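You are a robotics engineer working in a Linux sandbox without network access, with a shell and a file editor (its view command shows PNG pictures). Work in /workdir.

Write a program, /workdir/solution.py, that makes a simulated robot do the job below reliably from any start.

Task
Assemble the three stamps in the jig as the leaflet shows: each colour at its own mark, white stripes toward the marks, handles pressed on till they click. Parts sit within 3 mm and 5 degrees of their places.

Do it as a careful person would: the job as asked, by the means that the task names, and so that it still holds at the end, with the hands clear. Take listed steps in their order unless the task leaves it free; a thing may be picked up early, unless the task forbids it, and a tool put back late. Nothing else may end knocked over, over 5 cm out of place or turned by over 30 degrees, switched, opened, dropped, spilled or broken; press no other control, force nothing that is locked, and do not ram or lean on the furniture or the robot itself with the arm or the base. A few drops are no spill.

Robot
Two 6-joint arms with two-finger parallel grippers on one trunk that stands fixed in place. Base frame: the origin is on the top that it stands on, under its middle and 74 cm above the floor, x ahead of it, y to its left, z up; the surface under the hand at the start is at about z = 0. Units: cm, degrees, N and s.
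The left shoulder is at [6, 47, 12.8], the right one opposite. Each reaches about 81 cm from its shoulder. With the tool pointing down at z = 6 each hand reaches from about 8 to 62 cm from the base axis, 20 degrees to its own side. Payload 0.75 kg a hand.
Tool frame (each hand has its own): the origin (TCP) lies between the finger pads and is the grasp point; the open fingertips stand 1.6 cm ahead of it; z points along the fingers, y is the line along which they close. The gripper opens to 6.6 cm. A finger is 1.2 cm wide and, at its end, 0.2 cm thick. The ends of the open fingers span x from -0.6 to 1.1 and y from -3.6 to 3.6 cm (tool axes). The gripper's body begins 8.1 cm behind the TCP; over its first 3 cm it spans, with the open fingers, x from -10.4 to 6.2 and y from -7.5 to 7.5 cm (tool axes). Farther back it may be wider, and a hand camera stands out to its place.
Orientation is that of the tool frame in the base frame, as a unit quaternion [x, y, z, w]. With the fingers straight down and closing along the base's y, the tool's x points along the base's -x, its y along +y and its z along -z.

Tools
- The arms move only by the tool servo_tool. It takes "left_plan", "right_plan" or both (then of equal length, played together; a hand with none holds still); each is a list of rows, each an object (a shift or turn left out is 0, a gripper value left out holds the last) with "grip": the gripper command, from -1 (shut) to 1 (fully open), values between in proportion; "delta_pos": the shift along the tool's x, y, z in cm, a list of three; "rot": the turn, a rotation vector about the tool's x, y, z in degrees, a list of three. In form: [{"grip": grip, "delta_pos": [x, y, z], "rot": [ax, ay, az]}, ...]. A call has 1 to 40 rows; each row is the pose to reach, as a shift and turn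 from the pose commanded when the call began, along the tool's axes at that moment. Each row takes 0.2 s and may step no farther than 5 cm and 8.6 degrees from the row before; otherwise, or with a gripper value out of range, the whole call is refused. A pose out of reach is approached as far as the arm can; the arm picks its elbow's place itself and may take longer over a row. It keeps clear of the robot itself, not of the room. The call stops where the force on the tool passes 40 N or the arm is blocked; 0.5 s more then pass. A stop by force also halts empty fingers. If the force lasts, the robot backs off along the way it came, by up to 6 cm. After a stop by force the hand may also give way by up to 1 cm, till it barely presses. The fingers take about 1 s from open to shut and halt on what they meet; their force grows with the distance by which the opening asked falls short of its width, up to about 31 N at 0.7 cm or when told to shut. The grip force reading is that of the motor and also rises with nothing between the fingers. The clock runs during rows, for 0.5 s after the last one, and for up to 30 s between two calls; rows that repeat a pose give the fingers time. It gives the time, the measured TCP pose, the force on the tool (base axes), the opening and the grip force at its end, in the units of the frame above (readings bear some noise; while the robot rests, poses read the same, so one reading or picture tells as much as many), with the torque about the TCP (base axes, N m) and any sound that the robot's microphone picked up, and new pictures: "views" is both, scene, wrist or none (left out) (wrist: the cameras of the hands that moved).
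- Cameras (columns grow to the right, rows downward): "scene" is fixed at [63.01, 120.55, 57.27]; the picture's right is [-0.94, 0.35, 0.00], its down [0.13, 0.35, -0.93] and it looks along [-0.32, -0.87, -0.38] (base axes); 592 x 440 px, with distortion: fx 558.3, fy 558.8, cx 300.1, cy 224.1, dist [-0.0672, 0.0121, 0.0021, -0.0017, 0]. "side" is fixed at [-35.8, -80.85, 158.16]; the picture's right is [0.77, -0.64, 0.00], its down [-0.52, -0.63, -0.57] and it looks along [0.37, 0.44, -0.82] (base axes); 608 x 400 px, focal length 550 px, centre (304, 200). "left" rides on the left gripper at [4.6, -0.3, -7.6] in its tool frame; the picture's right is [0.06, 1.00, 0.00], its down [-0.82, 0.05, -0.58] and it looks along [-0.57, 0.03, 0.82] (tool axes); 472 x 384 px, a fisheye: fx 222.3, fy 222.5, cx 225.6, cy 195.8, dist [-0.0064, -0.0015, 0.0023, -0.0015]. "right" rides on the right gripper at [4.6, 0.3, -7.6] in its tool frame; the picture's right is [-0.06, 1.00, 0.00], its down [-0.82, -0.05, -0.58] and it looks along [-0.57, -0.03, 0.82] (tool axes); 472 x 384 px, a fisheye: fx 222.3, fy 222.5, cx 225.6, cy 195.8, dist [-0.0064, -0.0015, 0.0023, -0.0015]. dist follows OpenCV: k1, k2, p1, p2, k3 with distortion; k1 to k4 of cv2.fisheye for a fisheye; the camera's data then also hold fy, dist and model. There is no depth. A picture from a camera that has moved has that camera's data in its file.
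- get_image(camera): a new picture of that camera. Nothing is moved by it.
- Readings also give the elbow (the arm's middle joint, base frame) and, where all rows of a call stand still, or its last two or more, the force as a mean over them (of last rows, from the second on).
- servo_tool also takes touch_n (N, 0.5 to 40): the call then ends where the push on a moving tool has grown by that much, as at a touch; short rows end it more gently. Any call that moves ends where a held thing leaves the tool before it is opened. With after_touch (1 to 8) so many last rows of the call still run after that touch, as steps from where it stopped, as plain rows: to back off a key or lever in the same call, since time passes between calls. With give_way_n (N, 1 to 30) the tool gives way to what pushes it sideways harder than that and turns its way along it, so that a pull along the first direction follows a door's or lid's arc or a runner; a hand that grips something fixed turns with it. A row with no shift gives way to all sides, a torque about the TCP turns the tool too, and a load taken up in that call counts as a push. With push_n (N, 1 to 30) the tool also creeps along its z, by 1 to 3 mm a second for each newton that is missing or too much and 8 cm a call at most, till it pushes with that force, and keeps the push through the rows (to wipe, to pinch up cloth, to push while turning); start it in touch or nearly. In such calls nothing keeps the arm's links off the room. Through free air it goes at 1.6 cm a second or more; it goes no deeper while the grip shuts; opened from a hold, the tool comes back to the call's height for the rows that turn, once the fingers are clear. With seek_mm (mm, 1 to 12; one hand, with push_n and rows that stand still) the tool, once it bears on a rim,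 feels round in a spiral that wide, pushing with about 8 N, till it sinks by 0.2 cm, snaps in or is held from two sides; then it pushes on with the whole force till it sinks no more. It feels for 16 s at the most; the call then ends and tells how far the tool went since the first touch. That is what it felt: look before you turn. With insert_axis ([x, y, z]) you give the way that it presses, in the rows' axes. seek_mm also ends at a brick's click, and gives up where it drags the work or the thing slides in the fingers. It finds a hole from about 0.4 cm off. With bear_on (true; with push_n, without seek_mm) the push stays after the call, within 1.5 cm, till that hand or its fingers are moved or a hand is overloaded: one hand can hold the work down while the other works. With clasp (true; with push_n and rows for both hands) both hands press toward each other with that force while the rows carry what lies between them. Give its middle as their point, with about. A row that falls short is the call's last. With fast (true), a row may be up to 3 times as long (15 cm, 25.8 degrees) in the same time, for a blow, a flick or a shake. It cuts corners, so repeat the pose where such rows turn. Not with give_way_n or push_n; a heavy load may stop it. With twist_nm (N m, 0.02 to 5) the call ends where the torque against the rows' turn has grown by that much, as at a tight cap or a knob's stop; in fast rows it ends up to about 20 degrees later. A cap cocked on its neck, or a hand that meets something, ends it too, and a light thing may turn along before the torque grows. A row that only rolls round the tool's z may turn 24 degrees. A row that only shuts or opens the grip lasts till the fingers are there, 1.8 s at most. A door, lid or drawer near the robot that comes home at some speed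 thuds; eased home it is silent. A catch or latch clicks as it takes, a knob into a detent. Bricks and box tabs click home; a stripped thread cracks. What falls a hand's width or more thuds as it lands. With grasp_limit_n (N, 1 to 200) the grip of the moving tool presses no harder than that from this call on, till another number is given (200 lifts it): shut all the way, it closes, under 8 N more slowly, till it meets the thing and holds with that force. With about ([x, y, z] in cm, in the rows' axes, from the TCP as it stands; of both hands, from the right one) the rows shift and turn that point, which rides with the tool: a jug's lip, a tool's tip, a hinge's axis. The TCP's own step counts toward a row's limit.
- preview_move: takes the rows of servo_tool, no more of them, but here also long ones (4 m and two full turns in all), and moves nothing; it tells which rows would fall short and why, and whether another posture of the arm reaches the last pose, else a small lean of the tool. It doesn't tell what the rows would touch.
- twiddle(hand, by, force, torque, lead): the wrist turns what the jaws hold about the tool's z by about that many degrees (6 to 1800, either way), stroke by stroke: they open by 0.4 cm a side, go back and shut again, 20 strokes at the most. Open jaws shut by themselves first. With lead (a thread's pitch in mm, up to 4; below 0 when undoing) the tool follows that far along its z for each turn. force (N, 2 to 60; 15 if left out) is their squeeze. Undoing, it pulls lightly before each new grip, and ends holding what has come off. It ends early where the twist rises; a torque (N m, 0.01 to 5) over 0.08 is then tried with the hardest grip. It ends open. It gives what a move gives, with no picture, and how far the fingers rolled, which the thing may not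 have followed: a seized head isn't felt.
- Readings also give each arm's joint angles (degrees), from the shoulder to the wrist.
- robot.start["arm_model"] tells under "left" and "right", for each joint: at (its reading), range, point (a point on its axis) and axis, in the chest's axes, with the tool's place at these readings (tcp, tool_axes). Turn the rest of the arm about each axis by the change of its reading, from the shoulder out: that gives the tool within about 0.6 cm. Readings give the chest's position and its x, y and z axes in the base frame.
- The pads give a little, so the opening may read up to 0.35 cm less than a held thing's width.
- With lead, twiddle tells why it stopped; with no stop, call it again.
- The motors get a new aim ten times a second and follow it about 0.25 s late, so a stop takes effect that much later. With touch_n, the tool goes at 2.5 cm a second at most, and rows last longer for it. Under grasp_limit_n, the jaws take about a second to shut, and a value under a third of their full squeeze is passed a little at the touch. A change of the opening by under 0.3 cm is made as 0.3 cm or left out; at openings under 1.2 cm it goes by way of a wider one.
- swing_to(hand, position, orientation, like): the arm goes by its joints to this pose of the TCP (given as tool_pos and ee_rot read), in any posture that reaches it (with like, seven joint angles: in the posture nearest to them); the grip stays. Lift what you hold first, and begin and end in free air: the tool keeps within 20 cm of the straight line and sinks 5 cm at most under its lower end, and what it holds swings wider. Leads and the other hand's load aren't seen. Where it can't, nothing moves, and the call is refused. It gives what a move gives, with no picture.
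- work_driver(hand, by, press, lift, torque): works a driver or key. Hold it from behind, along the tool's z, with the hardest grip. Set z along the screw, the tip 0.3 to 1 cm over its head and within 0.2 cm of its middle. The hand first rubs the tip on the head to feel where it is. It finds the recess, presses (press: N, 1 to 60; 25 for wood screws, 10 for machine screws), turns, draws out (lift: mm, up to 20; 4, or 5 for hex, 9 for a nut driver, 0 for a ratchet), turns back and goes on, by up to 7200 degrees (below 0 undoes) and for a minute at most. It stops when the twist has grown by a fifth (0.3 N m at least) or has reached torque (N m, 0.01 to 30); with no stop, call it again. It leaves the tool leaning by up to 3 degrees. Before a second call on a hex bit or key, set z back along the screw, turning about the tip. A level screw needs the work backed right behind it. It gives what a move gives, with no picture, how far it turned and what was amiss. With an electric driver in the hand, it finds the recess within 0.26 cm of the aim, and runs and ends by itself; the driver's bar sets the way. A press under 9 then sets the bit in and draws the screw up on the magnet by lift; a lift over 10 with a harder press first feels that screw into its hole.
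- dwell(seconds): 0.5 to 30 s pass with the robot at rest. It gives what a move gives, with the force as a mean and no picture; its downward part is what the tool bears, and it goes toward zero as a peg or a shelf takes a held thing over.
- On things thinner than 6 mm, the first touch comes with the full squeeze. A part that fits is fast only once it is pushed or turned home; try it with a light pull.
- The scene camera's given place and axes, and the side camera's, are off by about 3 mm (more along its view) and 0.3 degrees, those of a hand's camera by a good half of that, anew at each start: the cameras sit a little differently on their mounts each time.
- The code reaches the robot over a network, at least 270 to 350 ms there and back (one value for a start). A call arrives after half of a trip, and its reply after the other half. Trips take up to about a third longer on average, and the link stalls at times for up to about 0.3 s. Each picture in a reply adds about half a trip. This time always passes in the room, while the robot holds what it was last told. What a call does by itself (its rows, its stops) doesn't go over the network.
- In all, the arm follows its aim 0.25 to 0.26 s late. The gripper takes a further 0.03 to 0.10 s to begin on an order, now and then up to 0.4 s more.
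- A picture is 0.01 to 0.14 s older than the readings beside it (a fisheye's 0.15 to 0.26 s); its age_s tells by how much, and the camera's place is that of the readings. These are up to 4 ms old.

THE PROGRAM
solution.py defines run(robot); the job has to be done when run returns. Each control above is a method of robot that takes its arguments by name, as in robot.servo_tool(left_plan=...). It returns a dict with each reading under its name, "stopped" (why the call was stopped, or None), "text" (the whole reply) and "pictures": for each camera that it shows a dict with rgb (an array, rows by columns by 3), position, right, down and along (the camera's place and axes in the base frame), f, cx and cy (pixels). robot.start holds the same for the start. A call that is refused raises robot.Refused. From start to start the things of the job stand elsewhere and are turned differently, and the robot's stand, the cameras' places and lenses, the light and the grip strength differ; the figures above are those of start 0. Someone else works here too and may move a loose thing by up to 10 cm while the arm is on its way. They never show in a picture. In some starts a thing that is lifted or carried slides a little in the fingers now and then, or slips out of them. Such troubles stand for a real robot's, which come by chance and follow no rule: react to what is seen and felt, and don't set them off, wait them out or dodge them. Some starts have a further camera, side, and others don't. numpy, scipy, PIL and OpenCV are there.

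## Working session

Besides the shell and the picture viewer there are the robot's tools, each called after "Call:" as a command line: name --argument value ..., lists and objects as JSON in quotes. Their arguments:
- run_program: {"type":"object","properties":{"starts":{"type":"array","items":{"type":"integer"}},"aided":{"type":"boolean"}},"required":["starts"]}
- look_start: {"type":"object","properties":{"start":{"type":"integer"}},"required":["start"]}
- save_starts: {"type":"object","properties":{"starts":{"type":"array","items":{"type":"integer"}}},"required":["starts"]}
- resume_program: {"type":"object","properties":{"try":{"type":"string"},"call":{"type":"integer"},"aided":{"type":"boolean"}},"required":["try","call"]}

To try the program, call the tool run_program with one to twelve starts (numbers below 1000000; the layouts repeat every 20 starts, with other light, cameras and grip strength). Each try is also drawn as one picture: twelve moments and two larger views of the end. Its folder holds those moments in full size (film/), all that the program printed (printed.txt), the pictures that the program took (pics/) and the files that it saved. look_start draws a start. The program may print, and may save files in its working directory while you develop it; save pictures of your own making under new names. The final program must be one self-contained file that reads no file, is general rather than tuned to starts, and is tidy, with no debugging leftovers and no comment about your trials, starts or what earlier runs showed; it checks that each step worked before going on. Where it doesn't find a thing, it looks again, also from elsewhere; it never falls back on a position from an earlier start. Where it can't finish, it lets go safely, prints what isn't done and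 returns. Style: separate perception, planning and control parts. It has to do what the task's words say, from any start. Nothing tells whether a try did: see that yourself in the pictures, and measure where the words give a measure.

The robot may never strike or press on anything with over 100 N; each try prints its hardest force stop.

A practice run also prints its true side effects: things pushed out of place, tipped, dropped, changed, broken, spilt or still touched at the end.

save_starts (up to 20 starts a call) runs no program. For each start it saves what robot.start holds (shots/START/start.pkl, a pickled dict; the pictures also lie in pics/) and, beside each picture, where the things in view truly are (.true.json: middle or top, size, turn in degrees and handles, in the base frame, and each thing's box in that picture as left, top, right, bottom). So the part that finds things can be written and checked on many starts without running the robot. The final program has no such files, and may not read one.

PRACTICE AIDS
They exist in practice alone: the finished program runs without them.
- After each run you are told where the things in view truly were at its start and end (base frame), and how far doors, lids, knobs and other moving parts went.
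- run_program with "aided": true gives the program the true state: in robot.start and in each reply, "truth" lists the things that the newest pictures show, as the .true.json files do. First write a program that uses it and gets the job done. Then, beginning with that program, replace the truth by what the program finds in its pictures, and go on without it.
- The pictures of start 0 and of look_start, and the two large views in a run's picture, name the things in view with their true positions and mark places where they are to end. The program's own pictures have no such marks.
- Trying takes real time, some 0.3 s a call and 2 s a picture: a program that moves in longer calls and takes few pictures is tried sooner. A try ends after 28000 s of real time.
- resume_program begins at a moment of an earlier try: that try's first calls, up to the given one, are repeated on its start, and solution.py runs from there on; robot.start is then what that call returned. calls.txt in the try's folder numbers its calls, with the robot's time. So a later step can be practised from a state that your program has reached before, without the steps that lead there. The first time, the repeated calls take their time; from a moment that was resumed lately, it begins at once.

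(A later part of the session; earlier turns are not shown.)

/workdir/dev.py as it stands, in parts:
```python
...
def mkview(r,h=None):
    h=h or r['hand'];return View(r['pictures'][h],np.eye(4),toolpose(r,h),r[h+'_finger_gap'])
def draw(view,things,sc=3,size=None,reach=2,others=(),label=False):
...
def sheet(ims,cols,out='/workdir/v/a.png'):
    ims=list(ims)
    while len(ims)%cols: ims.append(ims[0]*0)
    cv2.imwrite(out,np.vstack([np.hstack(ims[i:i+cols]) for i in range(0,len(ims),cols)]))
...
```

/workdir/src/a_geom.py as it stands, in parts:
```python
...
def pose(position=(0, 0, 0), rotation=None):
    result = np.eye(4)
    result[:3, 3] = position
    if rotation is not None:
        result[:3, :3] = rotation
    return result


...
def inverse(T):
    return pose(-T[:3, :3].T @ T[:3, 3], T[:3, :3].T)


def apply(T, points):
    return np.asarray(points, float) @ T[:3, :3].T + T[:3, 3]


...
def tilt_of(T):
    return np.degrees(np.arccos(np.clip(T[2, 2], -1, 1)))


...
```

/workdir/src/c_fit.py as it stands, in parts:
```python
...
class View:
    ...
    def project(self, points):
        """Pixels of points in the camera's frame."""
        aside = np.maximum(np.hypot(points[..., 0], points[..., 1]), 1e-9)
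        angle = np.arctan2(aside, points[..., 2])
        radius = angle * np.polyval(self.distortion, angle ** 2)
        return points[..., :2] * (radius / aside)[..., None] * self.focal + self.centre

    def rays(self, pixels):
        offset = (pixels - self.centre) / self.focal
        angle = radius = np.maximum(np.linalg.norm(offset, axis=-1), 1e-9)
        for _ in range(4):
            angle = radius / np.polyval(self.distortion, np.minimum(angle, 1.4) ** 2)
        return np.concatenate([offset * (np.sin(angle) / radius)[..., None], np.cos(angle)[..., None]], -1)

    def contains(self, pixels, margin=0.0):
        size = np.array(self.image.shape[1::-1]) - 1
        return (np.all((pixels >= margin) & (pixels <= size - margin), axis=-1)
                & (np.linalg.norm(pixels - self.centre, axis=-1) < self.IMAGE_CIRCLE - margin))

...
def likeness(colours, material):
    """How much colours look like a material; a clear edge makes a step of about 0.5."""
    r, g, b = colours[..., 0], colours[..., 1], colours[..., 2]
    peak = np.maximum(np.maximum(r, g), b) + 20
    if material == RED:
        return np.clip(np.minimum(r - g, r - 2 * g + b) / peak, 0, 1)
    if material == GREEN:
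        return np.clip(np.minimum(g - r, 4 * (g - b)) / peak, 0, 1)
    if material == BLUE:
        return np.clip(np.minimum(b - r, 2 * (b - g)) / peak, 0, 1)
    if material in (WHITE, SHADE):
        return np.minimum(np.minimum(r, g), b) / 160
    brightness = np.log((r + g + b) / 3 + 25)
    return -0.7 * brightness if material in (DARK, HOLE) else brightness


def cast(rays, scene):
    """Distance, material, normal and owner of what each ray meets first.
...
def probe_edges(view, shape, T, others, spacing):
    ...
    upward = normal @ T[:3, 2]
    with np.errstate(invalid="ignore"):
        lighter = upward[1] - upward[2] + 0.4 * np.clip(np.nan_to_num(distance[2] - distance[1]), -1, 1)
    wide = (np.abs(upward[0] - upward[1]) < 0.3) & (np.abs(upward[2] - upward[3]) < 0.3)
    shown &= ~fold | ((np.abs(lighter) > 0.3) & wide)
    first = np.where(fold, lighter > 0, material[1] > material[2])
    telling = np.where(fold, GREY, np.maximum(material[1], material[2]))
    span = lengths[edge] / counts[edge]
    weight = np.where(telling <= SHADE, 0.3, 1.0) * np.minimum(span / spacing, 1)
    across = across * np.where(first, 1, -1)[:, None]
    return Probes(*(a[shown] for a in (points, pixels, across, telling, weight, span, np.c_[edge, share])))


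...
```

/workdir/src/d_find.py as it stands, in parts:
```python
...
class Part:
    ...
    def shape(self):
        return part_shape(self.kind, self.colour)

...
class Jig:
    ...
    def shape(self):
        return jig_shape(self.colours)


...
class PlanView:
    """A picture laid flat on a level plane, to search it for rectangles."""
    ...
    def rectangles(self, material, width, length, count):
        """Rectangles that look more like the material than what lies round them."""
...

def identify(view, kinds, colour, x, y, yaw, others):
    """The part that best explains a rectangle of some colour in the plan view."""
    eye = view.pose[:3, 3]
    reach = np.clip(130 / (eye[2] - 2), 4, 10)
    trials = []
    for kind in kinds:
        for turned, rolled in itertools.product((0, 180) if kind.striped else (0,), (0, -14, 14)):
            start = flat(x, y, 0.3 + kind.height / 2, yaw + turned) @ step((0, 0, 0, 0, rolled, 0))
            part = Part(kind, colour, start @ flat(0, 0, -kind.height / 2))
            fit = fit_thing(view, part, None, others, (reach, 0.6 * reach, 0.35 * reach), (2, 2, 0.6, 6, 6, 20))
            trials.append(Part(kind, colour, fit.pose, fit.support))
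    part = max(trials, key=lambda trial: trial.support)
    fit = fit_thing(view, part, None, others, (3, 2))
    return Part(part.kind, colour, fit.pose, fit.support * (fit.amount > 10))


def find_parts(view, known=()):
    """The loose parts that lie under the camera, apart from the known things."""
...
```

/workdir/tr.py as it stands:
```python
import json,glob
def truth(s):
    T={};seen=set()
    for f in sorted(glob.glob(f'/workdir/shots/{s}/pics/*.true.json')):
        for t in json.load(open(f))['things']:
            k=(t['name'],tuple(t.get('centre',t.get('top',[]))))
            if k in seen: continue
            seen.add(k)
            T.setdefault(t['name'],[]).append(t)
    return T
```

View /workdir/v/a.png

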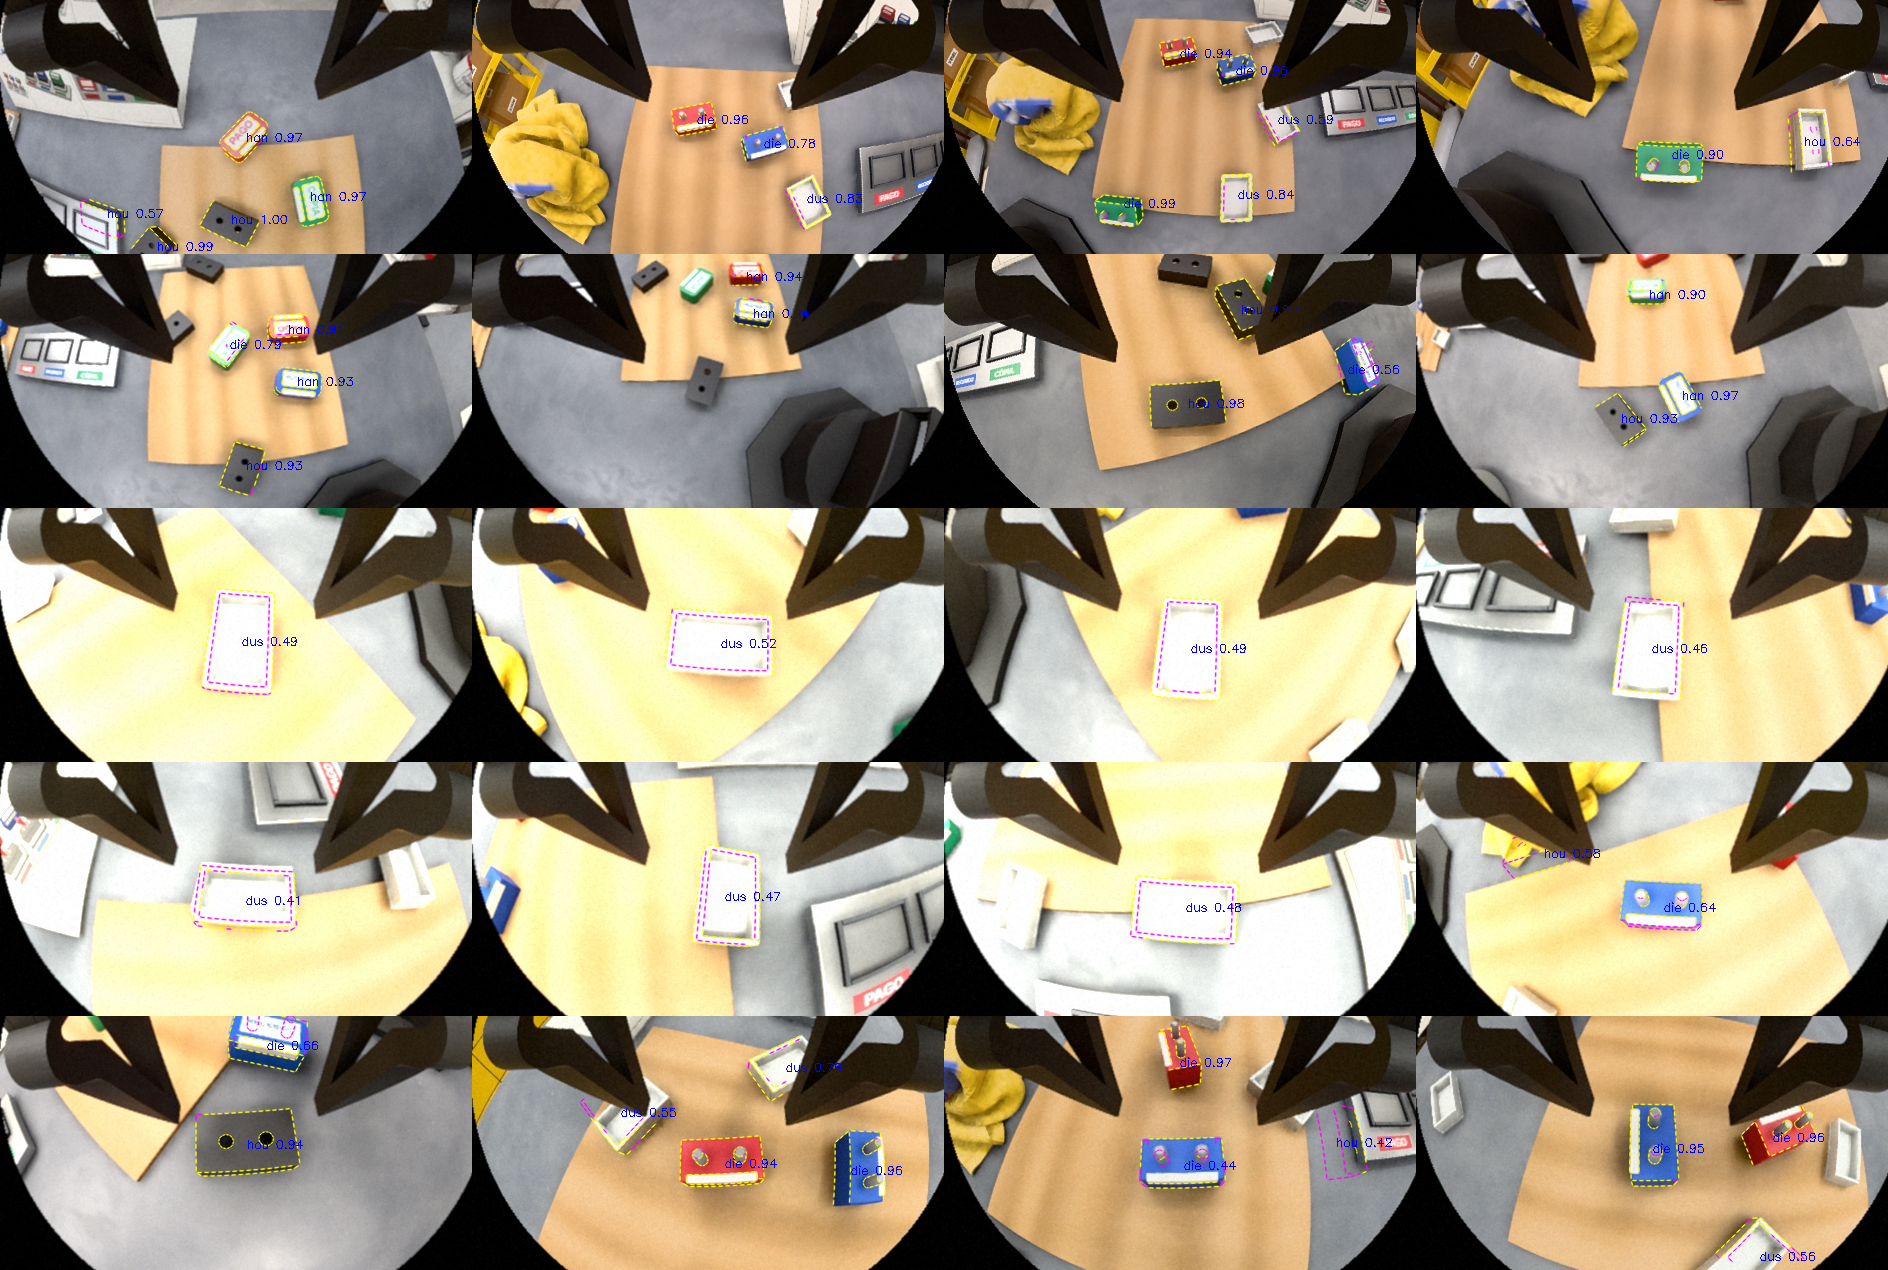

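```bash
cd /workdir && cat > t1.py <<'E'
exec(open('dev.py').read())
ims=[]
for f,i in(('005_start3',25),('007_start29',2),('005_start0',21),('007_start29',11)):
    r=pickle.load(open(f'runs/{f}/log.pkl','rb'))[i];v=mkview(r);P=PlanView(v,1.8)
    for c in COLOURS: print(c,np.array(P.rectangles(c,3.3,5.5,3)).round(1).tolist())
    ps=find_parts(v);print([(p.name,round(p.support,2),p.pose[:3,3],round(tilt_of(p.pose))) for p in ps])
    p=min([p for p in ps if p.kind is DIE],key=lambda p:p.support);ims.append(draw(v,[p],4,(100,80)))
sheet(ims,4)
E
python t1.py
```

```text
6 [[36.8, 21.8, 110.0], [28.3, 19.8, 20.0]]
7 []
8 [[28.3, 19.8, 20.0]]
[('red die holder', np.float64(0.97), array([37.25, 22.35, -0.34]), 5), ('red die holder', np.float64(0.44), array([28.15, 19.65,  0.52]), 1)]
6 [[41.8, 30.4, 20.0], [30.3, 4.4, 10.0], [39.0, 21.9, 20.0]]
7 []
8 [[39.3, 21.9, 20.0]]
[('red die holder', np.float64(0.96), array([41.79, 30.29,  0.41]), 1), ('red die holder', np.float64(0.78), array([38.97, 21.86,  0.57]), 1), ('dust cover', np.float64(0.83), array([31.75, 16.52,  0.8 ]), 5), ('dust cover', np.float64(0.66), array([34.1 ,  4.78,  0.96]), 3)]
6 [[50.3, 37.9, 100.0]]
7 []
8 [[38.5, 39.2, 70.0]]
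[('blue die holder', np.float64(0.64), array([38.56, 38.77,  0.27]), 2), ('housing', np.float64(0.58), array([30.31, 46.05,  0.2 ]), 21)]
6 [[37.0, -39.5, 0.0], [13.2, -47.7, 150.0]]
7 [[35.2, -31.7, 50.0], [30.8, -10.5, 160.0]]
8 [[29.8, -40.0, 170.0]]
[('red handle', np.float64(0.91), array([ 37.3 , -39.7 ,   0.86]), 5), ('green die holder', np.float64(0.79), array([ 35.33, -31.43,   0.87]), 5), ('blue handle', np.float64(0.93), array([ 29.73, -39.88,   0.33]), 6), ('housing', np.float64(0.93), array([ 19.62, -32.62,   0.62]), 12)]
```

View /workdir/v/a.png

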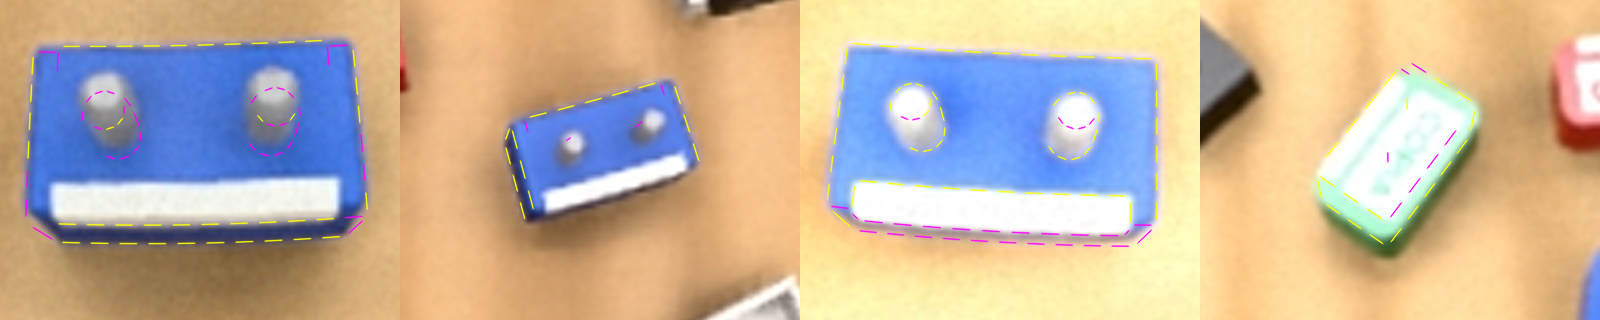

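```bash
cd /workdir && python - <<'E'
s=open('src/c_fit.py').read()
s=s.replace("        return np.minimum(np.minimum(r, g), b) / 160\n","        white = np.minimum(np.minimum(r, g), b)\n        return white / 170 + 0.25 * (white / 255) ** 10\n")
s=s.replace("    weight = np.where(telling <= SHADE, 0.3, 1.0) * np.minimum(span / spacing, 1)\n",
"    weight = np.where(telling <= SHADE, 0.3, np.where(stuff[1] == stuff[2], 0.5, 1.0)) * np.minimum(span / spacing, 1)\n")
open('src/c_fit.py','w').write(s)
s=open('src/d_find.py').read()
s=s.replace('''def identify(view''','''def resemblance(view, part, others=()):
    """Share of a part's pixels that have the colour that they should have."""
    to_camera = inverse(view.pose)
    corners = view.project(apply(to_camera @ part.pose, np.reshape(part.shape.edges, (-1, 3))))
    pixels = np.stack(np.meshgrid(*np.linspace(corners.min(0), corners.max(0), 36).T), -1).reshape(-1, 2)
    scene = [(thing.shape, to_camera @ thing.pose) for thing in (part, *others)] + [view.fingers]
    _, material, _, owner = cast(view.rays(pixels), scene)
    own = (owner == 0) & view.contains(pixels, 2)
    if own.sum() < 100:
        return 0.0
    colours, material = view.colours(pixels[own]), material[own]
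    if part.colour in COLOURS:
        alike, painted = likeness(colours, part.colour), material == part.colour
        return np.mean((alike > np.clip(0.4 * np.percentile(alike, 75), 0.05, 0.15)) == painted)
    light = colours.mean(1)
    plain = np.ptp(colours, axis=1) < 0.3 * light + 15
    if part.colour == WHITE:
        return np.mean(plain & (light > 70))
    holes = light[material == HOLE]
    return np.mean(plain & (light < 180)) * (1.0 if len(holes) and np.median(holes) < 0.75 * np.median(light) else 0.5)


def identify(view''')
s=s.replace("            trials.append(Part(kind, colour, fit.pose, fit.support))\n","            part.pose = fit.pose\n            part.support = fit.support * resemblance(view, part, others)\n            trials.append(part)\n")
s=s.replace("    return Part(part.kind, colour, fit.pose, fit.support * (fit.amount > 10))\n","    part.pose = fit.pose\n    part.support = fit.support * resemblance(view, part, others) * (fit.amount > 10)\n    return part\n")
open('src/d_find.py','w').write(s)
E
python t_det.py 21 26 29 37 0 3 4
```

```text
21 weak []
26 weak []
29 weak []
37 weak []
close miss 0 15 dust cover [np.float64(0.57)]
close miss 0 16 dust cover [np.float64(0.52)]
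close miss 0 21 blue die holder [np.float64(0.58)]
close miss 0 37 housing [np.float64(0.58)]
0 weak [('dust cover', np.float64(0.59)), ('dust cover', np.float64(0.63)), ('dust cover', np.float64(0.54)), ('housing', np.float64(0.69)), ('blue die holder', np.float64(0.68))]
close miss 3 42 blue handle [np.float64(0.79), np.float64(0.82)]
3 weak [('dust cover', 0)]
close miss 4 20 dust cover [np.float64(0.88), np.float64(0.83)]
close miss 4 21 dust cover [np.float64(0.86)]
close miss 4 22 dust cover [np.float64(0.75), np.float64(0.76)]
close miss 4 23 dust cover []
4 weak []
['26/15 han 0.51 a35 y178', '29/12 han 0.77 a45 y-179', '29/15 dus 0.47 a37', '37/14 die 0.42 a46', '0/32 die 0.49 a44', '0/42 han 0.49 a42 y-99', '3/17 dus 0.53 a35 y-86', '3/20 die 0.41 a44 y-85', '3/24 dus 0.49 a42 y-86', '3/25 hou 0.42 a41', '3/42 han 0.82 a29', '3/44 han 0.84 a28', '3/45 han 0.79 a29', '4/20 dus 0.83 a20', '4/21 dus 0.86 a26', '4/22 dus 0.76 a40', '4/24 dus 0.55 a40 y89', '4/36 han 0.58 a38 y180']
die holder 89 [0.58 0.67 0.84 0.88]
dust cover 71 [0.52 0.58 0.73 0.8 ]
handle 81 [0.48 0.63 0.77 0.83]
housing 87 [0.58 0.68 0.76 0.83]
```

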